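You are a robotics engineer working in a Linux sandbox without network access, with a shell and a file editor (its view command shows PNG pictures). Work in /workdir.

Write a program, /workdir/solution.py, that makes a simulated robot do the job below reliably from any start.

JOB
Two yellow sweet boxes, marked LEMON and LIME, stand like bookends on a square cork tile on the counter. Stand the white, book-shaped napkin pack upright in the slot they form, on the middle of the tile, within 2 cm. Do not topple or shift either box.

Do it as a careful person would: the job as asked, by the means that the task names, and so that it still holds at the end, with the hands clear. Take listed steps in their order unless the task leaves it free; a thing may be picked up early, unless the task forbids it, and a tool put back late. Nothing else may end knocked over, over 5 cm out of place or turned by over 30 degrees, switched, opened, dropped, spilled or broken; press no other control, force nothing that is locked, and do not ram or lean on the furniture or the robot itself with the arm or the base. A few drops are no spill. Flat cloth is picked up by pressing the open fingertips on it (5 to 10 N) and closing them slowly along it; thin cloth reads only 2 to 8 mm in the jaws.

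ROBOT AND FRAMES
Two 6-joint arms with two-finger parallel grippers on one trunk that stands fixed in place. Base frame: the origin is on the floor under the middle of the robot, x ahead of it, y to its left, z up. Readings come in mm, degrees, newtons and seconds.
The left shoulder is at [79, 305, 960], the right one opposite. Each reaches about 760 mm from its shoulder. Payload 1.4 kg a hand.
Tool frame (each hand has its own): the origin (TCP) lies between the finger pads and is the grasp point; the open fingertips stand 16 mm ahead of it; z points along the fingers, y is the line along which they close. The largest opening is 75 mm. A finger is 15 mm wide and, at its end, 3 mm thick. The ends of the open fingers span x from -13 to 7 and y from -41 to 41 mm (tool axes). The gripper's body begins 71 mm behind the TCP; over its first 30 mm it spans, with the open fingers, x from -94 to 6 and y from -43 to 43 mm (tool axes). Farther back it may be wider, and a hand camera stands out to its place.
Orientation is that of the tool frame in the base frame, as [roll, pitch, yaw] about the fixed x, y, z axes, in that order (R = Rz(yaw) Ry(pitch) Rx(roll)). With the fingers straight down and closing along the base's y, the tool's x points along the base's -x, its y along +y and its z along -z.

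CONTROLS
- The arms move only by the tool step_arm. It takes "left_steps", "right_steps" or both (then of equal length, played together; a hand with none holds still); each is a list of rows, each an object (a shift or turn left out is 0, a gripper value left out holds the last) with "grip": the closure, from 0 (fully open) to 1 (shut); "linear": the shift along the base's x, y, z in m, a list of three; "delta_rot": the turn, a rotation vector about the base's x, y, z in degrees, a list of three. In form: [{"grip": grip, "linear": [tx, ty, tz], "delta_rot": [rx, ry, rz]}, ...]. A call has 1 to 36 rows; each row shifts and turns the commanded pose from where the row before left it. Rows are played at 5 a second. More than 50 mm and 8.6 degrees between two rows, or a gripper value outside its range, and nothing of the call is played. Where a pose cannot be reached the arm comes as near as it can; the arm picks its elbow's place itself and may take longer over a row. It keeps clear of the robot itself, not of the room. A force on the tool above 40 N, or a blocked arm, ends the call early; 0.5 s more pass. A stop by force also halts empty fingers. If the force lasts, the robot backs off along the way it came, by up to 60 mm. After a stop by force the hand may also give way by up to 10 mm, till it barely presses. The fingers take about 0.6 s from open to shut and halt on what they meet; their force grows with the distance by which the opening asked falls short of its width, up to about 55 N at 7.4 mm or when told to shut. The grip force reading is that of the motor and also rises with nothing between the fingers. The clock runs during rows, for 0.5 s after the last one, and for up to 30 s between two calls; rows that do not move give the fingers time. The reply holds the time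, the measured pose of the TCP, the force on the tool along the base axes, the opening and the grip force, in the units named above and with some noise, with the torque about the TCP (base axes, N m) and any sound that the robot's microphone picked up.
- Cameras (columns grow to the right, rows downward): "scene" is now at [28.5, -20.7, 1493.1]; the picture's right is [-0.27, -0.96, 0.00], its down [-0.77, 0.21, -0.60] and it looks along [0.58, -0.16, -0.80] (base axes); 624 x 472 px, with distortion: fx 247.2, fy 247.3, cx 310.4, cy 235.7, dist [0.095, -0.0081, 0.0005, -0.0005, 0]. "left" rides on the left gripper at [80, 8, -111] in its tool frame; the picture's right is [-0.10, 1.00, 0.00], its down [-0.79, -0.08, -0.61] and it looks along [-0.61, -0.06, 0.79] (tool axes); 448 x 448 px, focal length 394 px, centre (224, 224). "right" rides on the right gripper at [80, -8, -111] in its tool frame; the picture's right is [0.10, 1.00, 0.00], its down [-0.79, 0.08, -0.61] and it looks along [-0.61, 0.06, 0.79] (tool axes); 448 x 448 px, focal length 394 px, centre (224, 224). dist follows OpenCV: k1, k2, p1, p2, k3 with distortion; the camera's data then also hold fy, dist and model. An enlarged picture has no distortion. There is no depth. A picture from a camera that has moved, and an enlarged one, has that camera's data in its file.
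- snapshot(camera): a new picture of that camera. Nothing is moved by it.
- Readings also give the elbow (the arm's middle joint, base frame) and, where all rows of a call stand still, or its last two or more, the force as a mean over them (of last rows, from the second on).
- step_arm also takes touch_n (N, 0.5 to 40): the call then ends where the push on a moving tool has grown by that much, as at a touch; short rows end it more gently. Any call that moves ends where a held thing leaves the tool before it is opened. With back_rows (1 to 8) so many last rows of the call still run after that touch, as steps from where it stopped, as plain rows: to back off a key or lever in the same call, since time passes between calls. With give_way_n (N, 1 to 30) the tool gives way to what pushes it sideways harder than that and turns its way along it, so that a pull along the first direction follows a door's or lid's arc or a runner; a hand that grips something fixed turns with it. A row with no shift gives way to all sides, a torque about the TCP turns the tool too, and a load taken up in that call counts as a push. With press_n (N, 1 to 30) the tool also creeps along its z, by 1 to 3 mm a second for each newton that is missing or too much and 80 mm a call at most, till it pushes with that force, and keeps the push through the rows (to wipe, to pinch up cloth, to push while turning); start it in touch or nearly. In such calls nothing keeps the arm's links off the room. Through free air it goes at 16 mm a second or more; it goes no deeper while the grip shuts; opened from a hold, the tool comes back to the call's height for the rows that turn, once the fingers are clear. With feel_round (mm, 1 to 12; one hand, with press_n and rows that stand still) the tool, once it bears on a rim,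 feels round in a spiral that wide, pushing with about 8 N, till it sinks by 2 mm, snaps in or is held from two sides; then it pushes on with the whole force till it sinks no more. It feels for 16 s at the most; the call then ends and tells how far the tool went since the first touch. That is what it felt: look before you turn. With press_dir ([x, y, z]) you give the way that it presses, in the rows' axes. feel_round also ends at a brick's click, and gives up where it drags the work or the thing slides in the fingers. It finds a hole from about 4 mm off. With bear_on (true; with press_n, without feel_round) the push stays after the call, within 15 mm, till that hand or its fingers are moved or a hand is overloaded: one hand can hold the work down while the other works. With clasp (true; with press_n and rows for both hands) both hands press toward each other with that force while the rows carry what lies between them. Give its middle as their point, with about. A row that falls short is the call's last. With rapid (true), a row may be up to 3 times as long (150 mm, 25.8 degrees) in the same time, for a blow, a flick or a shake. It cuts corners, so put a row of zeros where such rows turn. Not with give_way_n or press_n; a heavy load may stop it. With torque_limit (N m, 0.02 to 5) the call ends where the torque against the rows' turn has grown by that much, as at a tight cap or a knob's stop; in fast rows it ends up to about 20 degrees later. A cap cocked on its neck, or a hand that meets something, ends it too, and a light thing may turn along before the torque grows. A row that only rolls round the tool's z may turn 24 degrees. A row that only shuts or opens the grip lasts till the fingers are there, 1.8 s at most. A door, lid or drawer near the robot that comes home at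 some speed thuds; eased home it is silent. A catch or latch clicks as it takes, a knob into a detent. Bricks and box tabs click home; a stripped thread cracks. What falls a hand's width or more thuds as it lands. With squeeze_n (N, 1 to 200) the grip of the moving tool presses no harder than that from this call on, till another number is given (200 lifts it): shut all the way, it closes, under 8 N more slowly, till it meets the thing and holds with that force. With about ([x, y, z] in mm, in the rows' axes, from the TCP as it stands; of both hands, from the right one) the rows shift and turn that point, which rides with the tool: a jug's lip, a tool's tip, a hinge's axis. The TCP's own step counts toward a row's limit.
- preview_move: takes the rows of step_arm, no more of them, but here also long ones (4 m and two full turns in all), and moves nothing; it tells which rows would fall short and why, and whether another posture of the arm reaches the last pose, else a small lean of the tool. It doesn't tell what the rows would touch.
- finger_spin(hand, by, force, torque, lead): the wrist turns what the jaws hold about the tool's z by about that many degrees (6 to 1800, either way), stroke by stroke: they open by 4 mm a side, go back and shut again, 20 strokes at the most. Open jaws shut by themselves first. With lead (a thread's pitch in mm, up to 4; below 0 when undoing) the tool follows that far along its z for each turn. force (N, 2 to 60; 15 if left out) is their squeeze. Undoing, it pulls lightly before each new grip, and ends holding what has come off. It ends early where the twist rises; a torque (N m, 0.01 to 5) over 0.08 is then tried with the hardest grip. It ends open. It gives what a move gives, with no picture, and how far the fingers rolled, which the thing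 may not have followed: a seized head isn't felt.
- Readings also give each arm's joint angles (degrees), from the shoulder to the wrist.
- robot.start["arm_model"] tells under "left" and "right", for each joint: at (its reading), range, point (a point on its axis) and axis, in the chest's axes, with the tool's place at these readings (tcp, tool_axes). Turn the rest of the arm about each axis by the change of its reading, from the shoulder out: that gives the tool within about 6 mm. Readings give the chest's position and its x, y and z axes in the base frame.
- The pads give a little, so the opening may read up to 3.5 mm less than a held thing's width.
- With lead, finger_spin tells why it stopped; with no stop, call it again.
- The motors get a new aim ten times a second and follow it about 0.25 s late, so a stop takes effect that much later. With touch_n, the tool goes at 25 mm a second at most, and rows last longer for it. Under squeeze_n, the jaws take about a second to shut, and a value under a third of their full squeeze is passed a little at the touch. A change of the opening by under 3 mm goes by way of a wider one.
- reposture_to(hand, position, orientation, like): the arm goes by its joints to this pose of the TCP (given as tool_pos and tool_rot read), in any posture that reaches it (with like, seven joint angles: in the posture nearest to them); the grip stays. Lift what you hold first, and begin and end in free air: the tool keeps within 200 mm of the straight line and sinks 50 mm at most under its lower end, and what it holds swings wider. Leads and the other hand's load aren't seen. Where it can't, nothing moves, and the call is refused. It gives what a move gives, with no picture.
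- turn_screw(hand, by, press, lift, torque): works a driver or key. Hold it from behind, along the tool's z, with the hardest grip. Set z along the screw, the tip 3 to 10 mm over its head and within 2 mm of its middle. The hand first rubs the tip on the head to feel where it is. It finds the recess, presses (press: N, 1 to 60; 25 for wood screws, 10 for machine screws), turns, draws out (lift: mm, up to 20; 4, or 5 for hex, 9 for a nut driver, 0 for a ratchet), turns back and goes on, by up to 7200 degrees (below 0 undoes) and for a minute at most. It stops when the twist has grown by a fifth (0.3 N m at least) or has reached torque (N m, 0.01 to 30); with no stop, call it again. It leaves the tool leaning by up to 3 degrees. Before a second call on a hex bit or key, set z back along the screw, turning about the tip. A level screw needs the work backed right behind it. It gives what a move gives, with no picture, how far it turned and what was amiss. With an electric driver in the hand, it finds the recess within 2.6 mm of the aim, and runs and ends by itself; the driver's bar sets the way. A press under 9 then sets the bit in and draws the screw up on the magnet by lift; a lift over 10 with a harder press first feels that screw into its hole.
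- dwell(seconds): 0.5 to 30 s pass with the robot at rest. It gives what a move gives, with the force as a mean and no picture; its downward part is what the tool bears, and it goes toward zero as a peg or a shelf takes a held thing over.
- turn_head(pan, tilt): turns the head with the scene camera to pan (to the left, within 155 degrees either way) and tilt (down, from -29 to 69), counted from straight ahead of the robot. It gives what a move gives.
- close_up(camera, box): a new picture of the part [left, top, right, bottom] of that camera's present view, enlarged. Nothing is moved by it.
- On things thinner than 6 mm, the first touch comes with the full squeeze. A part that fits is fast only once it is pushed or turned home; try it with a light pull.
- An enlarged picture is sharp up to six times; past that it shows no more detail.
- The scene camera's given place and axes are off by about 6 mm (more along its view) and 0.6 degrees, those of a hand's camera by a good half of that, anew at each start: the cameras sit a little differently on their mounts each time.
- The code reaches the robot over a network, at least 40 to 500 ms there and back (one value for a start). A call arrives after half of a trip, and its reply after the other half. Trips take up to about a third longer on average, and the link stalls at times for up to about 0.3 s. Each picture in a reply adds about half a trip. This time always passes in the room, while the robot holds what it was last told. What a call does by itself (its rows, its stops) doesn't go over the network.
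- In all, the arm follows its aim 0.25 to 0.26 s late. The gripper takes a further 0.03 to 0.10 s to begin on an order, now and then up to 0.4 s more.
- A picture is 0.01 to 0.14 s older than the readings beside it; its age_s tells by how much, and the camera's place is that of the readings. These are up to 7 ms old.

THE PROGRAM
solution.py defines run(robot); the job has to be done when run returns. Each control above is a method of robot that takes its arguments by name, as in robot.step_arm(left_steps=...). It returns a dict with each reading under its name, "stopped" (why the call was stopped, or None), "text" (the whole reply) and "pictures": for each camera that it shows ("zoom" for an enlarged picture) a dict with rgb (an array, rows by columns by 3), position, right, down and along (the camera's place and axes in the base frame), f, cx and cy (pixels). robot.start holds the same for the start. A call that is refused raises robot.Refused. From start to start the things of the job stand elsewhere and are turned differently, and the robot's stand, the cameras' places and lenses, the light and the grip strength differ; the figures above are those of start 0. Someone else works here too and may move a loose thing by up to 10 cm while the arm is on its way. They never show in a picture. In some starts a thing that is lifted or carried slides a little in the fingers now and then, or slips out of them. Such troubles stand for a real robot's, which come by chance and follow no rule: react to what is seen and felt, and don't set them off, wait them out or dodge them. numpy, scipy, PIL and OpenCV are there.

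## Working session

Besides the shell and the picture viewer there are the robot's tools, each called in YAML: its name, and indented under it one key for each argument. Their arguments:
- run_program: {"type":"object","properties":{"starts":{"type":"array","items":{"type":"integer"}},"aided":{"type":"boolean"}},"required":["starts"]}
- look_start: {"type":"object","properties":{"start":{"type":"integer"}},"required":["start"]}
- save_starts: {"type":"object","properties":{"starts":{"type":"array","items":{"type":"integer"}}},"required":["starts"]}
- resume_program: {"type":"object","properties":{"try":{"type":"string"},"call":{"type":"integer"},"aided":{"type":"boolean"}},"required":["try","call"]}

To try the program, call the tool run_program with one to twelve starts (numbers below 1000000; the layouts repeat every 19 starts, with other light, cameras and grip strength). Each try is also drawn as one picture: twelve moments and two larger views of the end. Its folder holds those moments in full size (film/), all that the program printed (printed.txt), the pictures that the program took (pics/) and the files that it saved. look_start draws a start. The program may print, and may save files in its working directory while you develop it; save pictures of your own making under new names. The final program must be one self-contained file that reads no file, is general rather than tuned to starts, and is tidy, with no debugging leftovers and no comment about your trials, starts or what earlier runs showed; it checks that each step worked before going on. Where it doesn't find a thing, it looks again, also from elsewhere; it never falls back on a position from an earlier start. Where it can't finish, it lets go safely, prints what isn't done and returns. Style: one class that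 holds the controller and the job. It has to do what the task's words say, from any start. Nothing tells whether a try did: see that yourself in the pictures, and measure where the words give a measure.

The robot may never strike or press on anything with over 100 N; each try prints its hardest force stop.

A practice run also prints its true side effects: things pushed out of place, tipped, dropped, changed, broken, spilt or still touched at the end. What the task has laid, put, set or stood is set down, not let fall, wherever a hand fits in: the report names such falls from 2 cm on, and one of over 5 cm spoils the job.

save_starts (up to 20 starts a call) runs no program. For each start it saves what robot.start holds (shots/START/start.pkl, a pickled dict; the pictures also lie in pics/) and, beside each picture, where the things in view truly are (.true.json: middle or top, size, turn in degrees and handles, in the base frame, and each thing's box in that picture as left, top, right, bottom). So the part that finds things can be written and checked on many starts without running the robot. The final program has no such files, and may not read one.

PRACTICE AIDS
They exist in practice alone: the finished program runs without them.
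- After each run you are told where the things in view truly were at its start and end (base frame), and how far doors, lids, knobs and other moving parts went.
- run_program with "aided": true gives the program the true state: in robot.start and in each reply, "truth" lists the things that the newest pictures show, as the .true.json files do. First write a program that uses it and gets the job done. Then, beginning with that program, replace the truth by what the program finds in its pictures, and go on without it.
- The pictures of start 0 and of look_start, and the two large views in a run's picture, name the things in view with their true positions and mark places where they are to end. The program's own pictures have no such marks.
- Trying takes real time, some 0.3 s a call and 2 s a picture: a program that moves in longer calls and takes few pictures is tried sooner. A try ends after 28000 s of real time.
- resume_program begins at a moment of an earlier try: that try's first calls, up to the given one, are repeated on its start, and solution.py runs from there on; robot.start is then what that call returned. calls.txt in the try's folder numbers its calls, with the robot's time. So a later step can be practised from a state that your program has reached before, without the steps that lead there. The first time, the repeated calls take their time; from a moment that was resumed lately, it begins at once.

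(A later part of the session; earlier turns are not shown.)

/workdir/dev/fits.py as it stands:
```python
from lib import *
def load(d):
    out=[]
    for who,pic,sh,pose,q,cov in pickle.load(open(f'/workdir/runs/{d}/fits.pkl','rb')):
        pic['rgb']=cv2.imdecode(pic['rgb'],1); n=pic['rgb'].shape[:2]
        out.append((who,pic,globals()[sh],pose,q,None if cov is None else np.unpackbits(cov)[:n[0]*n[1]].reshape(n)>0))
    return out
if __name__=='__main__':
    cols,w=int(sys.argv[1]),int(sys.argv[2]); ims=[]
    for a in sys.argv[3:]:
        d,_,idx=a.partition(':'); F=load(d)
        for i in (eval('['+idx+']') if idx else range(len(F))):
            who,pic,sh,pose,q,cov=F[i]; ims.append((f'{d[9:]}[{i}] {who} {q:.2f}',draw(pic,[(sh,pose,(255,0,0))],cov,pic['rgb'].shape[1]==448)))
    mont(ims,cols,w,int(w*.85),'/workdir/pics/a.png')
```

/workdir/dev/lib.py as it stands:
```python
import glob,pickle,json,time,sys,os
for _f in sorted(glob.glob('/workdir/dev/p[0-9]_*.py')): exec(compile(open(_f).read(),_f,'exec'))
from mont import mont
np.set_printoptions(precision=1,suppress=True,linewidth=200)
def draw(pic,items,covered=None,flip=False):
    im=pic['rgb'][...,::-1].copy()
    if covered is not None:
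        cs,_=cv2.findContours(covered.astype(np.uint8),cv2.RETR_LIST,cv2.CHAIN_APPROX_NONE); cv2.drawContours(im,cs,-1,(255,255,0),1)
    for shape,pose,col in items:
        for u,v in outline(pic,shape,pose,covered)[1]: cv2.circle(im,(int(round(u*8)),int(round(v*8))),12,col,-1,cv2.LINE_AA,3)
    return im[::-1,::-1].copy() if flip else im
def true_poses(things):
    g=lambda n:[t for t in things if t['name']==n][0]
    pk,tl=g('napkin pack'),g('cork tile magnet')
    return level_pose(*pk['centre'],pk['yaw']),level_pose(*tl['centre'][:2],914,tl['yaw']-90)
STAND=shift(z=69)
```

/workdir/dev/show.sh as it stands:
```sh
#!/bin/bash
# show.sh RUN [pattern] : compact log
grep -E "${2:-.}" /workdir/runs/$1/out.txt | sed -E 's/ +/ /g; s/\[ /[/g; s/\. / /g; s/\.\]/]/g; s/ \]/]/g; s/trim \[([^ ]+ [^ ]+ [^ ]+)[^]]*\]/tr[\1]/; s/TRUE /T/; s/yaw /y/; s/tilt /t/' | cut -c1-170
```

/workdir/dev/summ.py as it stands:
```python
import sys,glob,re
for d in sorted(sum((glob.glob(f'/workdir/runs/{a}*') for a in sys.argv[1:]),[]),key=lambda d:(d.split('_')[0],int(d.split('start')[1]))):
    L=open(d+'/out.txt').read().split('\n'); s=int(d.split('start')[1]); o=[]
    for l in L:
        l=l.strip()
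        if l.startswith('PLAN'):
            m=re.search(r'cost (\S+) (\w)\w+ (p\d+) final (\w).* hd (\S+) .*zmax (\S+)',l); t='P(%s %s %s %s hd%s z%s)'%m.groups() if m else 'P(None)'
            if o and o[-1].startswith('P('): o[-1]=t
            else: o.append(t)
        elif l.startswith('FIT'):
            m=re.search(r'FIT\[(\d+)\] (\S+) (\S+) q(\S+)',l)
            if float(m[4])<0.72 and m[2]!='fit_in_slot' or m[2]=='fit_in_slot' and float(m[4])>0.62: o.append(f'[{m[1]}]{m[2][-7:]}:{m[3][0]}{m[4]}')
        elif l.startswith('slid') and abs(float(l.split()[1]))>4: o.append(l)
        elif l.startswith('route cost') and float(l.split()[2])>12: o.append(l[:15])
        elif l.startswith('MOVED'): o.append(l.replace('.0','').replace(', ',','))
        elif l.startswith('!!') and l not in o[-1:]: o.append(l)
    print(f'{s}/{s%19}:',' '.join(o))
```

run_program:
  starts: [133,136,141,142,143,148,151,158]
  aided: true

```text
start 133: the program ran to its end; ended at 92 s after 50 calls; force stops 0; side effects: none; picture: runs/011_start133/film.png
truly, at the start (base frame, mm): napkin pack middle [434.0, 139.0, 983.0], turned -180.0 degrees; cork tile magnet middle [465.0, -178.0, 922.0], turned 50.0 degrees; sweet box middle [416.0, -222.0, 965.0], turned -40.0 degrees; sweet box middle [504.0, -132.0, 965.0], turned -40.0 degrees; pizza key middle [453.0, -448.0, 1092.0], slid to -0.0 (shut 0.0, open 2.0); corner cupboard door middle [404.0, -497.0, 512.0], turned to 0.0 degrees (shut 0.0, open 108.0); top kitchen chest drawer middle [594.0, 104.0, 784.0], slid to 0.0 (shut 0.0, open 455.0); microwave middle [659.0, -619.0, 1049.0], turned -180.0 degrees; microwave door middle [700.0, -461.0, 1055.0], turned to -0.0 degrees (shut 0.0, open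 100.0)
truly, at the end (base frame, mm): napkin pack middle [456.0, -181.0, 999.0], turned 139.0 degrees; cork tile magnet middle [465.0, -178.0, 922.0], turned 50.0 degrees; sweet box middle [416.0, -222.0, 965.0], turned -40.0 degrees; sweet box middle [504.0, -132.0, 965.0], turned -40.0 degrees; three key middle [452.0, -448.0, 1030.0], slid to -0.0 (shut 0.0, open 2.0); one minute key middle [453.0, -448.0, 1050.0], slid to -0.0 (shut 0.0, open 2.0); melt key middle [453.0, -448.0, 1064.0], slid to -0.0 (shut 0.0, open 2.0); six key middle [452.0, -448.0, 1016.0], slid to -0.0 (shut 0.0, open 2.0); veg key middle [453.0, -448.0, 1078.0], slid to -0.0 (shut 0.0, open 2.0); nine key middle [452.0, -448.0, 1000.0], slid to -0.0 (shut 0.0, open 2.0); pizza key middle [453.0, -448.0, 1092.0], slid to -0.0 (shut 0.0, open 2.0); start key middle [452.0, -448.0, 985.0], slid to -0.0 (shut 0.0, open 2.0); two key middle [474.0, -448.0, 1030.0], slid to -0.0 (shut 0.0, open 2.0); thirty second key middle [474.0, -448.0, 1050.0], slid to -0.0 (shut 0.0, open 2.0); soften key middle [474.0, -448.0, 1064.0], slid to -0.0 (shut 0.0, open 2.0); five key middle [473.0, -448.0, 1016.0], slid to -0.0 (shut 0.0, open 2.0)
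truly, parts that move: pizza key slides from 0 (shut) to 2 (open) mm: -0 at the start, -0 to -0 on the way, -0 at the end; corner cupboard door turns from 0 (shut) to 108 (open) degrees: 0 at the start, 0 to 0 on the way, 0 at the end; top kitchen chest drawer slides from 0 (shut) to 455 (open) mm: 0 at the start, 0 to 0 on the way, 0 at the end; microwave door turns from 0 (shut) to 100 (open) degrees: -0 at the start, -0 to -0 on the way, -0 at the end; one minute key slides from 0 (shut) to 2 (open) mm: -0 at the start, -0 to -0 on the way, -0 at the end; melt key slides from 0 (shut) to 2 (open) mm: -0 at the start, -0 to -0 on the way, -0 at the end; veg key slides from 0 (shut) to 2 (open) mm: -0 at the start, -0 to -0 on the way, -0 at the end; start key slides from 0 (shut) to 2 (open) mm: -0 at the start, -0 to -0 on the way, -0 at the end
Done: the pack stands 9 mm from the middle of the tile.

start 136: the program ran to its end; ended at 122 s after 82 calls; force stops 0; side effects: none; picture: runs/011_start136/film.png
truly, at the start (base frame, mm): napkin pack middle [506.0, 115.0, 983.0], turned -180.0 degrees; cork tile magnet middle [501.0, -273.0, 922.0], turned -27.0 degrees; sweet box middle [447.0, -236.0, 965.0], turned -117.0 degrees; sweet box middle [554.0, -300.0, 965.0], turned -117.0 degrees; door release button middle [424.0, -496.0, 956.0], slid to -0.0 (shut 0.0, open 5.0); microwave middle [609.0, -669.0, 1049.0], turned -180.0 degrees; microwave door middle [650.0, -511.0, 1055.0], turned to -0.0 degrees (shut 0.0, open 100.0); coconut oil lid middle [720.0, 300.0, 991.0], turned -90.0 degrees; top kitchen chest drawer middle [544.0, 54.0, 784.0], slid to 0.0 (shut 0.0, open 455.0); coconut oil jar middle [720.0, 300.0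, 954.0], turned -90.0 degrees; teaspoon middle [750.0, 365.0, 921.0], turned -176.0 degrees; elastic hair tie middle [689.0, 484.0, 916.0]
truly, at the end (base frame, mm): napkin pack middle [503.0, -278.0, 999.0], turned -124.0 degrees; cork tile magnet middle [501.0, -273.0, 922.0], turned -27.0 degrees; sweet box middle [447.0, -236.0, 965.0], turned -117.0 degrees; sweet box middle [555.0, -300.0, 965.0], turned -117.0 degrees; one minute key middle [403.0, -498.0, 1050.0], slid to -0.0 (shut 0.0, open 2.0); melt key middle [403.0, -498.0, 1064.0], slid to -0.0 (shut 0.0, open 2.0); veg key middle [403.0, -498.0, 1078.0], slid to -0.0 (shut 0.0, open 2.0); pizza key middle [403.0, -498.0, 1092.0], slid to -0.0 (shut 0.0, open 2.0); start key middle [402.0, -498.0, 985.0], slid to -0.0 (shut 0.0, open 2.0); thirty second key middle [424.0, -498.0, 1050.0], slid to -0.0 (shut 0.0, open 2.0); two key middle [424.0, -498.0, 1030.0], slid to -0.0 (shut 0.0, open 2.0); soften key middle [424.0, -498.0, 1064.0], slid to -0.0 (shut 0.0, open 2.0); five key middle [423.0, -498.0, 1016.0], slid to -0.0 (shut 0.0, open 2.0); plate key middle [424.0, -498.0, 1078.0], slid to -0.0 (shut 0.0, open 2.0); eight key middle [423.0, -498.0, 1000.0], slid to -0.0 (shut 0.0, open 2.0); potato key middle [424.0, -498.0, 1092.0], slid to -0.0 (shut 0.0, open 2.0)
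truly, parts that move: door release button slides from 0 (shut) to 5 (open) mm: -0 at the start, -0 to -0 on the way, -0 at the end; microwave door turns from 0 (shut) to 100 (open) degrees: -0 at the start, -0 to -0 on the way, -0 at the end; top kitchen chest drawer slides from 0 (shut) to 455 (open) mm: 0 at the start, 0 to 0 on the way, 0 at the end; one minute key slides from 0 (shut) to 2 (open) mm: -0 at the start, -0 to -0 on the way, -0 at the end; melt key slides from 0 (shut) to 2 (open) mm: -0 at the start, -0 to -0 on the way, -0 at the end; veg key slides from 0 (shut) to 2 (open) mm: -0 at the start, -0 to -0 on the way, -0 at the end; pizza key slides from 0 (shut) to 2 (open) mm: -0 at the start, -0 to -0 on the way, -0 at the end; start key slides from 0 (shut) to 2 (open) mm: -0 at the start, -0 to -0 on the way, -0 at the end
Done: the pack stands 6 mm from the middle of the tile.

start 141: the program ran to its end; ended at 121 s after 73 calls; force stops 0; side effects: none; picture: runs/011_start141/film.png
truly, at the start (base frame, mm): napkin pack middle [593.0, 106.0, 983.0], turned -180.0 degrees; cork tile magnet middle [653.0, -49.0, 922.0], turned -145.0 degrees; sweet box middle [711.0, -19.0, 965.0], turned 125.0 degrees; sweet box middle [604.0, -84.0, 965.0], turned 125.0 degrees; three key middle [452.0, -348.0, 1030.0], slid to -0.0 (shut 0.0, open 2.0); six key middle [452.0, -348.0, 1016.0], slid to -0.0 (shut 0.0, open 2.0); one minute key middle [453.0, -348.0, 1050.0], slid to -0.0 (shut 0.0, open 2.0); melt key middle [453.0, -348.0, 1064.0], slid to -0.0 (shut 0.0, open 2.0); nine key middle [452.0, -348.0, 1000.0], slid to -0.0 (shut 0.0, open 2.0); veg key middle [453.0, -348.0, 1078.0], slid to -0.0 (shut 0.0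, open 2.0); start key middle [452.0, -348.0, 985.0], slid to -0.0 (shut 0.0, open 2.0); pizza key middle [453.0, -348.0, 1092.0], slid to -0.0 (shut 0.0, open 2.0); two key middle [474.0, -348.0, 1030.0], slid to -0.0 (shut 0.0, open 2.0); five key middle [473.0, -348.0, 1016.0], slid to -0.0 (shut 0.0, open 2.0); thirty second key middle [474.0, -348.0, 1050.0], slid to -0.0 (shut 0.0, open 2.0); soften key middle [474.0, -348.0, 1064.0], slid to -0.0 (shut 0.0, open 2.0)
truly, at the end (base frame, mm): napkin pack middle [655.0, -46.0, 999.0], turned 126.0 degrees; cork tile magnet middle [653.0, -49.0, 922.0], turned -145.0 degrees; sweet box middle [711.0, -19.0, 965.0], turned 125.0 degrees; sweet box middle [604.0, -84.0, 965.0], turned 125.0 degrees; one minute key middle [453.0, -348.0, 1050.0], slid to -0.0 (shut 0.0, open 2.0); three key middle [452.0, -348.0, 1030.0], slid to -0.0 (shut 0.0, open 2.0); melt key middle [453.0, -348.0, 1064.0], slid to -0.0 (shut 0.0, open 2.0); six key middle [452.0, -348.0, 1016.0], slid to -0.0 (shut 0.0, open 2.0); veg key middle [453.0, -348.0, 1078.0], slid to -0.0 (shut 0.0, open 2.0); nine key middle [452.0, -348.0, 1000.0], slid to -0.0 (shut 0.0, open 2.0); pizza key middle [453.0, -348.0, 1092.0], slid to -0.0 (shut 0.0, open 2.0); start key middle [452.0, -348.0, 985.0], slid to -0.0 (shut 0.0, open 2.0); thirty second key middle [474.0, -348.0, 1050.0], slid to -0.0 (shut 0.0, open 2.0); two key middle [474.0, -348.0, 1030.0], slid to -0.0 (shut 0.0, open 2.0); soften key middle [474.0, -348.0, 1064.0], slid to -0.0 (shut 0.0, open 2.0); plate key middle [474.0, -348.0, 1078.0], slid to -0.0 (shut 0.0, open 2.0)
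truly, parts that move: three key slides from 0 (shut) to 2 (open) mm: -0 at the start, -0 to -0 on the way, -0 at the end; six key slides from 0 (shut) to 2 (open) mm: -0 at the start, -0 to -0 on the way, -0 at the end; one minute key slides from 0 (shut) to 2 (open) mm: -0 at the start, -0 to -0 on the way, -0 at the end; melt key slides from 0 (shut) to 2 (open) mm: -0 at the start, -0 to -0 on the way, -0 at the end; nine key slides from 0 (shut) to 2 (open) mm: -0 at the start, -0 to -0 on the way, -0 at the end; veg key slides from 0 (shut) to 2 (open) mm: -0 at the start, -0 to -0 on the way, -0 at the end; start key slides from 0 (shut) to 2 (open) mm: -0 at the start, -0 to -0 on the way, -0 at the end; pizza key slides from 0 (shut) to 2 (open) mm: -0 at the start, -0 to -0 on the way, -0 at the end
Looking again: the pack has slid too far in the fingers.
Done: the pack stands 6 mm from the middle of the tile.

start 142: the program ran to its end; ended at 698 s after 384 calls; force stops 0; side effects: none; picture: runs/011_start142/film.png
truly, at the start (base frame, mm): napkin pack middle [517.0, 112.0, 983.0], turned -180.0 degrees; cork tile magnet middle [572.0, -164.0, 922.0], turned 141.0 degrees; sweet box middle [617.0, -211.0, 965.0], turned 51.0 degrees; sweet box middle [525.0, -127.0, 965.0], turned 51.0 degrees; door release button middle [574.0, -346.0, 956.0], slid to -0.0 (shut 0.0, open 5.0); top kitchen chest drawer middle [694.0, 204.0, 784.0], slid to 0.0 (shut 0.0, open 455.0); second kitchen chest drawer middle [694.0, 204.0, 640.0], slid to 0.0 (shut 0.0, open 455.0); corner cupboard door middle [504.0, -397.0, 512.0], turned to 0.0 degrees (shut 0.0, open 108.0)
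truly, at the end (base frame, mm): napkin pack middle [564.0, -156.0, 999.0], turned -128.0 degrees; cork tile magnet middle [572.0, -164.0, 922.0], turned 141.0 degrees; sweet box middle [618.0, -211.0, 965.0], turned 51.0 degrees; sweet box middle [525.0, -127.0, 965.0], turned 51.0 degrees; three key middle [552.0, -348.0, 1030.0], slid to -0.0 (shut 0.0, open 2.0); one minute key middle [553.0, -348.0, 1050.0], slid to -0.0 (shut 0.0, open 2.0); six key middle [552.0, -348.0, 1016.0], slid to -0.0 (shut 0.0, open 2.0); melt key middle [553.0, -348.0, 1064.0], slid to -0.0 (shut 0.0, open 2.0); nine key middle [552.0, -348.0, 1000.0], slid to -0.0 (shut 0.0, open 2.0); veg key middle [553.0, -348.0, 1078.0], slid to -0.0 (shut 0.0, open 2.0); start key middle [552.0, -348.0, 985.0], slid to -0.0 (shut 0.0, open 2.0); pizza key middle [553.0, -348.0, 1092.0], slid to -0.0 (shut 0.0, open 2.0); two key middle [574.0, -348.0, 1030.0], slid to -0.0 (shut 0.0, open 2.0); thirty second key middle [574.0, -348.0, 1050.0], slid to -0.0 (shut 0.0, open 2.0); five key middle [573.0, -348.0, 1016.0], slid to -0.0 (shut 0.0, open 2.0); soften key middle [574.0, -348.0, 1064.0], slid to -0.0 (shut 0.0, open 2.0)
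truly, parts that move: door release button slides from 0 (shut) to 5 (open) mm: -0 at the start, -0 to -0 on the way, -0 at the end; top kitchen chest drawer slides from 0 (shut) to 455 (open) mm: 0 at the start, 0 to 0 on the way, 0 at the end; second kitchen chest drawer slides from 0 (shut) to 455 (open) mm: 0 at the start, 0 to 0 on the way, 0 at the end; corner cupboard door turns from 0 (shut) to 108 (open) degrees: 0 at the start, 0 to 0 on the way, 0 at the end; three key slides from 0 (shut) to 2 (open) mm: -0 at the start, -0 to -0 on the way, -0 at the end; one minute key slides from 0 (shut) to 2 (open) mm: -0 at the start, -0 to -0 on the way, -0 at the end; six key slides from 0 (shut) to 2 (open) mm: -0 at the start, -0 to -0 on the way, -0 at the end; melt key slides from 0 (shut) to 2 (open) mm: -0 at the start, -0 to -0 on the way, -0 at the end
Looking again: the pack is not where it was.
Looking again: the pack is not where it was.
Looking again: the pack is not where it was.
Looking again: the pack is not where it was.
Looking again: the slot is not where it was.
Looking again: the pack is not where it was.
Looking again: the pack is not where it was.
Looking again: the pack is not where it was.
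Looking again: the pack is not where it was.
Looking again: the pack is not where it was.
Looking again: the pack is not where it was.
Looking again: the slot is not where it was.
Looking again: the slot is not where it was.
Looking again: the slot is not where it was.
Looking again: the slot is not where it was.
Looking again: the slot is not where it was.
Done: the pack stands 3 mm from the middle of the tile.

start 143: the program ran to its end; ended at 83 s after 51 calls; force stops 0; side effects: none; picture: runs/011_start143/film.png
truly, at the start (base frame, mm): napkin pack middle [490.0, 294.0, 983.0], turned -180.0 degrees; cork tile magnet middle [616.0, -27.0, 922.0], turned -30.0 degrees; sweet box middle [564.0, 13.0, 965.0], turned -120.0 degrees; sweet box middle [668.0, -57.0, 965.0], turned -120.0 degrees; six key middle [502.0, -398.0, 1016.0], slid to -0.0 (shut 0.0, open 2.0); three key middle [502.0, -398.0, 1030.0], slid to -0.0 (shut 0.0, open 2.0); five key middle [523.0, -398.0, 1016.0], slid to -0.0 (shut 0.0, open 2.0); one minute key middle [503.0, -398.0, 1050.0], slid to -0.0 (shut 0.0, open 2.0); stop key middle [544.0, -398.0, 985.0], slid to -0.0 (shut 0.0, open 2.0); two key middle [524.0, -398.0, 1030.0], slid to -0.0 (shut 0.0, open 2.0); seven key middle [544.0, -398.0, 1000.0], slid to -0.0 (shut 0.0, open 2.0); melt key middle [503.0, -398.0, 1064.0], slid to -0.0 (shut 0.0, open 2.0); four key middle [545.0, -398.0, 1016.0], slid to -0.0 (shut 0.0, open 2.0); thirty second key middle [524.0, -398.0, 1050.0], slid to -0.0 (shut 0.0, open 2.0); veg key middle [503.0, -398.0, 1078.0], slid to -0.0 (shut 0.0, open 2.0); one key middle [545.0, -398.0, 1030.0], slid to -0.0 (shut 0.0, open 2.0)
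truly, at the end (base frame, mm): napkin pack middle [613.0, -27.0, 999.0], turned 150.0 degrees; cork tile magnet middle [616.0, -27.0, 922.0], turned -30.0 degrees; sweet box middle [564.0, 13.0, 965.0], turned -120.0 degrees; sweet box middle [668.0, -57.0, 965.0], turned -120.0 degrees; one minute key middle [503.0, -398.0, 1050.0], slid to -0.0 (shut 0.0, open 2.0); melt key middle [503.0, -398.0, 1064.0], slid to -0.0 (shut 0.0, open 2.0); six key middle [502.0, -398.0, 1016.0], slid to -0.0 (shut 0.0, open 2.0); veg key middle [503.0, -398.0, 1078.0], slid to -0.0 (shut 0.0, open 2.0); pizza key middle [503.0, -398.0, 1092.0], slid to -0.0 (shut 0.0, open 2.0); start key middle [502.0, -398.0, 985.0], slid to -0.0 (shut 0.0, open 2.0); thirty second key middle [524.0, -398.0, 1050.0], slid to -0.0 (shut 0.0, open 2.0); soften key middle [524.0, -398.0, 1064.0], slid to -0.0 (shut 0.0, open 2.0); plate key middle [524.0, -398.0, 1078.0], slid to -0.0 (shut 0.0, open 2.0); potato key middle [524.0, -398.0, 1092.0], slid to -0.0 (shut 0.0, open 2.0); door release button middle [524.0, -396.0, 956.0], slid to -0.0 (shut 0.0, open 5.0); ten second key middle [545.0, -398.0, 1050.0], slid to -0.0 (shut 0.0, open 2.0)
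truly, parts that move: six key slides from 0 (shut) to 2 (open) mm: -0 at the start, -0 to -0 on the way, -0 at the end; three key slides from 0 (shut) to 2 (open) mm: -0 at the start, -0 to -0 on the way, -0 at the end; five key slides from 0 (shut) to 2 (open) mm: -0 at the start, -0 to -0 on the way, -0 at the end; one minute key slides from 0 (shut) to 2 (open) mm: -0 at the start, -0 to -0 on the way, -0 at the end; stop key slides from 0 (shut) to 2 (open) mm: -0 at the start, -0 to -0 on the way, -0 at the end; two key slides from 0 (shut) to 2 (open) mm: -0 at the start, -0 to -0 on the way, -0 at the end; seven key slides from 0 (shut) to 2 (open) mm: -0 at the start, -0 to -0 on the way, -0 at the end; melt key slides from 0 (shut) to 2 (open) mm: -0 at the start, -0 to -0 on the way, -0 at the end
Done: the pack stands 2 mm from the middle of the tile.

start 148: the program ran to its end; ended at 87 s after 52 calls; force stops 0; side effects: none; picture: runs/011_start148/film.png
truly, at the start (base frame, mm): napkin pack middle [495.0, 8.0, 983.0], turned -180.0 degrees; cork tile magnet middle [668.0, -344.0, 922.0], turned -8.0 degrees; sweet box middle [605.0, -327.0, 965.0], turned -98.0 degrees; sweet box middle [727.0, -352.0, 965.0], turned -98.0 degrees; veg key middle [453.0, -448.0, 1078.0], slid to -0.0 (shut 0.0, open 2.0); soften key middle [474.0, -448.0, 1064.0], slid to -0.0 (shut 0.0, open 2.0); pizza key middle [453.0, -448.0, 1092.0], slid to -0.0 (shut 0.0, open 2.0); plate key middle [474.0, -448.0, 1078.0], slid to -0.0 (shut 0.0, open 2.0); reheat key middle [495.0, -448.0, 1064.0], slid to -0.0 (shut 0.0, open 2.0); potato key middle [474.0, -448.0, 1092.0], slid to -0.0 (shut 0.0, open 2.0); drink key middle [495.0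, -448.0, 1078.0], slid to -0.0 (shut 0.0, open 2.0); popcorn key middle [495.0, -448.0, 1092.0], slid to -0.0 (shut 0.0, open 2.0); top kitchen chest drawer middle [594.0, 104.0, 784.0], slid to 0.0 (shut 0.0, open 455.0); corner cupboard door middle [404.0, -497.0, 512.0], turned to 0.0 degrees (shut 0.0, open 108.0); second kitchen chest drawer middle [594.0, 104.0, 640.0], slid to 0.0 (shut 0.0, open 455.0); microwave middle [659.0, -619.0, 1049.0], turned -180.0 degrees
truly, at the end (base frame, mm): napkin pack middle [672.0, -336.0, 999.0], turned 172.0 degrees; cork tile magnet middle [668.0, -344.0, 922.0], turned -8.0 degrees; sweet box middle [605.0, -327.0, 965.0], turned -98.0 degrees; sweet box middle [727.0, -352.0, 965.0], turned -98.0 degrees; three key middle [452.0, -448.0, 1030.0], slid to -0.0 (shut 0.0, open 2.0); one minute key middle [453.0, -448.0, 1050.0], slid to -0.0 (shut 0.0, open 2.0); six key middle [452.0, -448.0, 1016.0], slid to -0.0 (shut 0.0, open 2.0); melt key middle [453.0, -448.0, 1064.0], slid to -0.0 (shut 0.0, open 2.0); nine key middle [452.0, -448.0, 1000.0], slid to -0.0 (shut 0.0, open 2.0); veg key middle [453.0, -448.0, 1078.0], slid to -0.0 (shut 0.0, open 2.0); start key middle [452.0, -448.0, 985.0], slid to -0.0 (shut 0.0, open 2.0); pizza key middle [453.0, -448.0, 1092.0], slid to -0.0 (shut 0.0, open 2.0); two key middle [474.0, -448.0, 1030.0], slid to -0.0 (shut 0.0, open 2.0); thirty second key middle [474.0, -448.0, 1050.0], slid to -0.0 (shut 0.0, open 2.0); five key middle [473.0, -448.0, 1016.0], slid to -0.0 (shut 0.0, open 2.0); soften key middle [474.0, -448.0, 1064.0], slid to -0.0 (shut 0.0, open 2.0)
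truly, parts that move: veg key slides from 0 (shut) to 2 (open) mm: -0 at the start, -0 to -0 on the way, -0 at the end; soften key slides from 0 (shut) to 2 (open) mm: -0 at the start, -0 to -0 on the way, -0 at the end; pizza key slides from 0 (shut) to 2 (open) mm: -0 at the start, -0 to -0 on the way, -0 at the end; plate key slides from 0 (shut) to 2 (open) mm: -0 at the start, -0 to -0 on the way, -0 at the end; reheat key slides from 0 (shut) to 2 (open) mm: -0 at the start, -0 to -0 on the way, -0 at the end; potato key slides from 0 (shut) to 2 (open) mm: -0 at the start, -0 to -0 on the way, -0 at the end; drink key slides from 0 (shut) to 2 (open) mm: -0 at the start, -0 to -0 on the way, -0 at the end; popcorn key slides from 0 (shut) to 2 (open) mm: -0 at the start, -0 to -0 on the way, -0 at the end
Done: the pack stands 9 mm from the middle of the tile.

start 151: the program ran to its end; ended at 96 s after 56 calls; force stops 0; side effects: none; picture: runs/011_start151/film.png
truly, at the start (base frame, mm): napkin pack middle [443.0, 123.0, 983.0], turned -180.0 degrees; cork tile magnet middle [438.0, -226.0, 922.0], turned -135.0 degrees; sweet box middle [490.0, -186.0, 965.0], turned 135.0 degrees; sweet box middle [395.0, -268.0, 965.0], turned 135.0 degrees; corner cupboard door middle [404.0, -547.0, 512.0], turned to 0.0 degrees (shut 0.0, open 108.0)
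truly, at the end (base frame, mm): napkin pack middle [433.0, -223.0, 999.0], turned 134.0 degrees; cork tile magnet middle [439.0, -228.0, 922.0], turned -135.0 degrees; sweet box middle [492.0, -188.0, 965.0], turned 135.0 degrees; sweet box middle [397.0, -270.0, 965.0], turned 135.0 degrees; one minute key middle [453.0, -498.0, 1050.0], slid to -0.0 (shut 0.0, open 2.0); melt key middle [453.0, -498.0, 1064.0], slid to -0.0 (shut 0.0, open 2.0); three key middle [452.0, -498.0, 1030.0], slid to -0.0 (shut 0.0, open 2.0); veg key middle [453.0, -498.0, 1078.0], slid to -0.0 (shut 0.0, open 2.0); six key middle [452.0, -498.0, 1016.0], slid to -0.0 (shut 0.0, open 2.0); pizza key middle [453.0, -498.0, 1092.0], slid to -0.0 (shut 0.0, open 2.0); nine key middle [452.0, -498.0, 1000.0], slid to -0.0 (shut 0.0, open 2.0); start key middle [452.0, -498.0, 985.0], slid to -0.0 (shut 0.0, open 2.0); thirty second key middle [474.0, -498.0, 1050.0], slid to -0.0 (shut 0.0, open 2.0); soften key middle [474.0, -498.0, 1064.0], slid to -0.0 (shut 0.0, open 2.0); two key middle [474.0, -498.0, 1030.0], slid to -0.0 (shut 0.0, open 2.0); plate key middle [474.0, -498.0, 1078.0], slid to -0.0 (shut 0.0, open 2.0)
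truly, parts that move: corner cupboard door turns from 0 (shut) to 108 (open) degrees: 0 at the start, 0 to 0 on the way, 0 at the end; one minute key slides from 0 (shut) to 2 (open) mm: -0 at the start, -0 to -0 on the way, -0 at the end; melt key slides from 0 (shut) to 2 (open) mm: -0 at the start, -0 to -0 on the way, -0 at the end; veg key slides from 0 (shut) to 2 (open) mm: -0 at the start, -0 to -0 on the way, -0 at the end; pizza key slides from 0 (shut) to 2 (open) mm: -0 at the start, -0 to -0 on the way, -0 at the end; start key slides from 0 (shut) to 2 (open) mm: -0 at the start, -0 to -0 on the way, -0 at the end; thirty second key slides from 0 (shut) to 2 (open) mm: -0 at the start, -0 to -0 on the way, -0 at the end; soften key slides from 0 (shut) to 2 (open) mm: -0 at the start, -0 to -0 on the way, -0 at the end
Done: the pack stands 6 mm from the middle of the tile.

start 158: the program ran to its end; ended at 122 s after 84 calls; force stops 0; side effects: none; picture: runs/011_start158/film.png
truly, at the start (base frame, mm): napkin pack middle [534.0, 263.0, 983.0], turned -180.0 degrees; cork tile magnet middle [563.0, -84.0, 922.0], turned 140.0 degrees; sweet box middle [607.0, -133.0, 965.0], turned 50.0 degrees; sweet box middle [517.0, -45.0, 965.0], turned 50.0 degrees; three key middle [452.0, -398.0, 1030.0], slid to -0.0 (shut 0.0, open 2.0); six key middle [452.0, -398.0, 1016.0], slid to -0.0 (shut 0.0, open 2.0); one minute key middle [453.0, -398.0, 1050.0], slid to -0.0 (shut 0.0, open 2.0); melt key middle [453.0, -398.0, 1064.0], slid to -0.0 (shut 0.0, open 2.0); nine key middle [452.0, -398.0, 1000.0], slid to -0.0 (shut 0.0, open 2.0); veg key middle [453.0, -398.0, 1078.0], slid to -0.0 (shut 0.0, open 2.0);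 start key middle [452.0, -398.0, 985.0], slid to -0.0 (shut 0.0, open 2.0); pizza key middle [453.0, -398.0, 1092.0], slid to -0.0 (shut 0.0, open 2.0); two key middle [474.0, -398.0, 1030.0], slid to -0.0 (shut 0.0, open 2.0); thirty second key middle [474.0, -398.0, 1050.0], slid to -0.0 (shut 0.0, open 2.0); soften key middle [474.0, -398.0, 1064.0], slid to -0.0 (shut 0.0, open 2.0); eight key middle [473.0, -398.0, 1000.0], slid to -0.0 (shut 0.0, open 2.0)
truly, at the end (base frame, mm): napkin pack middle [563.0, -87.0, 999.0], turned -131.0 degrees; cork tile magnet middle [563.0, -84.0, 922.0], turned 140.0 degrees; sweet box middle [607.0, -133.0, 965.0], turned 50.0 degrees; sweet box middle [517.0, -45.0, 965.0], turned 50.0 degrees; one minute key middle [453.0, -398.0, 1050.0], slid to -0.0 (shut 0.0, open 2.0); three key middle [452.0, -398.0, 1030.0], slid to -0.0 (shut 0.0, open 2.0); melt key middle [453.0, -398.0, 1064.0], slid to -0.0 (shut 0.0, open 2.0); six key middle [452.0, -398.0, 1016.0], slid to -0.0 (shut 0.0, open 2.0); veg key middle [453.0, -398.0, 1078.0], slid to -0.0 (shut 0.0, open 2.0); nine key middle [452.0, -398.0, 1000.0], slid to -0.0 (shut 0.0, open 2.0); pizza key middle [453.0, -398.0, 1092.0], slid to -0.0 (shut 0.0, open 2.0); start key middle [452.0, -398.0, 985.0], slid to -0.0 (shut 0.0, open 2.0); thirty second key middle [474.0, -398.0, 1050.0], slid to -0.0 (shut 0.0, open 2.0); two key middle [474.0, -398.0, 1030.0], slid to -0.0 (shut 0.0, open 2.0); soften key middle [474.0, -398.0, 1064.0], slid to -0.0 (shut 0.0, open 2.0); five key middle [473.0, -398.0, 1016.0], slid to -0.0 (shut 0.0, open 2.0)
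truly, parts that move: three key slides from 0 (shut) to 2 (open) mm: -0 at the start, -0 to -0 on the way, -0 at the end; six key slides from 0 (shut) to 2 (open) mm: -0 at the start, -0 to -0 on the way, -0 at the end; one minute key slides from 0 (shut) to 2 (open) mm: -0 at the start, -0 to -0 on the way, -0 at the end; melt key slides from 0 (shut) to 2 (open) mm: -0 at the start, -0 to -0 on the way, -0 at the end; nine key slides from 0 (shut) to 2 (open) mm: -0 at the start, -0 to -0 on the way, -0 at the end; veg key slides from 0 (shut) to 2 (open) mm: -0 at the start, -0 to -0 on the way, -0 at the end; start key slides from 0 (shut) to 2 (open) mm: -0 at the start, -0 to -0 on the way, -0 at the end; pizza key slides from 0 (shut) to 2 (open) mm: -0 at the start, -0 to -0 on the way, -0 at the end
Done: the pack stands 3 mm from the middle of the tile.
```

```bash
cd /workdir; python dev/summ.py 011; python dev/sd.py 011 | sed -E 's/ +/ /g; s/\[ /[/g; s/\. / /g; s/\.\]/]/g; s/ \]/]/g'
```

```text
133/0: [0]counter:S0.70 P(14.0 l p65 T hd-40 z46) [17]in_slot:P0.93
136/3: [1]in_slot:P0.66 P(23.2 l p50 F hd0 z40) [11]in_slot:P0.70 P(15.3 r p55 T hd57 z46) [22]sight:S0.00 MOVED box1 [554,-300,965] -117 -> [555,-300,965] -117 at 75 [28]in_slot:P0.94
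141/8: P(11.7 l p75 T hd-55 z46) slid 34.5 !! the pack has slid too far in the fingers P(11.8 l p75 T hd-55 z46) [22]in_slot:P0.92
142/9: [0]counter:S0.68 P(20.2 r p65 T hd52 z71) [4]sight:S0.70 P(21.4 r p70 T hd52 z108) [5]sight:P0.70 !! the pack is not where it was [6]counter:S0.68 P(22.2 r p70 T hd52 z101) [11]sight:P0.70 !! the pack is not where it was [12]counter:S0.68 P(21.2 r p70 T hd52 z97) [17]sight:P0.69 !! the pack is not where it was [18]counter:S0.68 P(21.5 r p70 T hd52 z73) !! the pack is not where it was [24]counter:S0.68 P(19.6 r p70 T hd52 z82) slid 4.5 [37]sight:S0.00 [38]counter:S0.70 !! the slot is not where it was [39]counter:S0.69 P(34.4 r p70 T hd52 z69) route cost 14.3 !! the pack is not where it was [43]counter:S0.69 P(31.9 r p70 T hd52 z75) route cost 13.2 !! the pack is not where it was [49]counter:S0.69 P(33.3 r p65 T hd52 z60) route cost 15.7 !! the pack is not where it was [55]counter:S0.69 P(33.8 r p65 T hd52 z65) route cost 15.8 !! the pack is not where it was [61]counter:S0.69 P(34.1 r p65 T hd52 z66) route cost 15.7 !! the pack is not where it was [67]counter:S0.69 P(35.0 r p65 T hd52 z71) route cost 15.8 !! the pack is not where it was [73]counter:S0.69 P(34.3 r p70 T hd52 z74) route cost 13.1 [84]sight:S0.00 !! the slot is not where it was [86]counter:S0.69 P(33.1 r p70 T hd52 z81) route cost 14.3 [95]sight:S0.00 [96]counter:S0.69 !! the slot is not where it was [97]counter:S0.69 P(28.9 r p75 T hd52 z90) [106]sight:S0.00 !! the slot is not where it was [108]counter:S0.69 P(29.1 r p75 T hd52 z83) [119]sight:S0.00 !! the slot is not where it was [121]counter:S0.68 P(32.2 r p70 T hd52 z93) route cost 14.3 [130]sight:S0.00 !! the slot is not where it was [132]counter:S0.68 P(34.6 r p65 T hd52 z75) route cost 17.0 slid 7.0 slid 10.5 [142]sight:S0.00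 [143]counter:S0.66 [144]k_grasp:P0.70 MOVED box0 [617,-211,965] 51 -> [618,-211,965] 51 at 376 [146]counter:S0.63 [147]in_slot:P0.75
143/10: P(40.6 l p70 T hd-30 z46) [17]in_slot:P0.92
148/15: P(29.6 r p65 T hd-7 z46) [14]sight:S0.54 MOVED napkin pack [672,-333,999] 172 -> [672,-336,999] 172 at 47 [19]in_slot:P0.91
151/18: P(19.2 l p70 T hd-46 z46) MOVED cork tile magnet [438,-226,922] -135 -> [439,-227,922] -135 at 48 MOVED box0 [490,-186,965] 135 -> [491,-187,965] 135 at 48 MOVED box1 [395,-268,965] 135 -> [396,-269,965] 135 at 48 MOVED cork tile magnet [439,-227,922] -135 -> [439,-228,922] -135 at 49 MOVED box0 [491,-187,965] 135 -> [492,-188,965] 135 at 49 MOVED box1 [396,-269,965] 135 -> [397,-270,965] 135 at 49 [19]in_slot:P0.94
158/6: P(12.3 r p65 T hd50 z46) [28]in_slot:P0.94
133 l p65 hd -40 final [-5 -8.1] bel [2.3 -2.4] cal [-8.6 -5.6] seen [-0.1 0.4 -1.3 0 1.1 -0.1]
136 r p55 hd 57 final [-3.1 -4.4] bel [-0.9 0.3] cal [-2.1 -5.4] seen [0.7 0.4 -0 -0 -0.2 -0.1]
141 l p75 hd -55 final [-1.3 3.4] bel [1.4 0.6] cal [-1.3 3] seen [0.2 -0.4 0.6 -0.4 1 0.1]
142 r p65 hd 52 final [1.4 11.2] bel [-1.7 -0.1] cal [0.9 10.9] seen [-0.5 0.2 1.4 0 0.5 -0]
143 l p70 hd -30 final [-2.6 -1.5] bel [-0.3 0.6] cal [0.8 -2.9] seen [-0.5 -1.1 -0.4 0.4 0.6 0.2]
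148 r p65 hd -7 final [2.6 11.4] bel [2.2 0.6] cal [2.3 7.7] seen [-0.6 0 0.1 -1 0.9 0]
151 l p70 hd -46 final [-5.6 -1.5] bel [-2.7 -1.3] cal [-0.1 -1.6] seen [-0.1 -0.2 0.9 0.8 2.8 0.2]
158 r p65 hd 50 final [-2.3 -1.9] bel [-0.1 0] cal [-2.2 -1.9] seen [-0.6 0 0 0.4 0.5 -0]
[-2 1.1 0 -0.2 -1.3 0.5 -1.1 0.6] [2.7 6.6 1.7 1 3.1 5.7 3.3 5.7]
```

```bash
cd /workdir; for s in 133 142; do dev/show.sh 011_start$s 'counter SLOT' | sed -n '1p;$p'; done; grep -h 'counter SLOT' runs/0{09,10,11}*/out.txt | grep 'FIT\[0\]' | sed -E 's/.* q([0-9.]+).*/\1/' | sort | tr '\n' ' '; cd dev; python fits.py 2 700 011_start133:0 011_start142:0
```

```text
 FIT[0] fit_on_counter SLOT q0.70 n315 [452.9 -184.4 140.1 -11 0.1 0.2]
 FIT[16] fit_on_counter SLOT q0.79 n305 [462.2 -185.3 320 -12 0.1 0.4]
 FIT[0] fit_on_counter SLOT q0.68 n300 [558.6 -152.1 52.2 -0.9 1.5 -0.2]
 FIT[146] fit_on_counter SLOT q0.63 n300 [557 -151.5 52.3 1.5 1.4 -0.1]
0.68 0.70 0.75 0.81 0.83 0.84 0.84 0.84 0.85 0.85 0.85 0.86 0.86 0.86 0.87 0.87 0.88 0.88 0.88 0.88 0.89 0.89 0.89 0.90 
```

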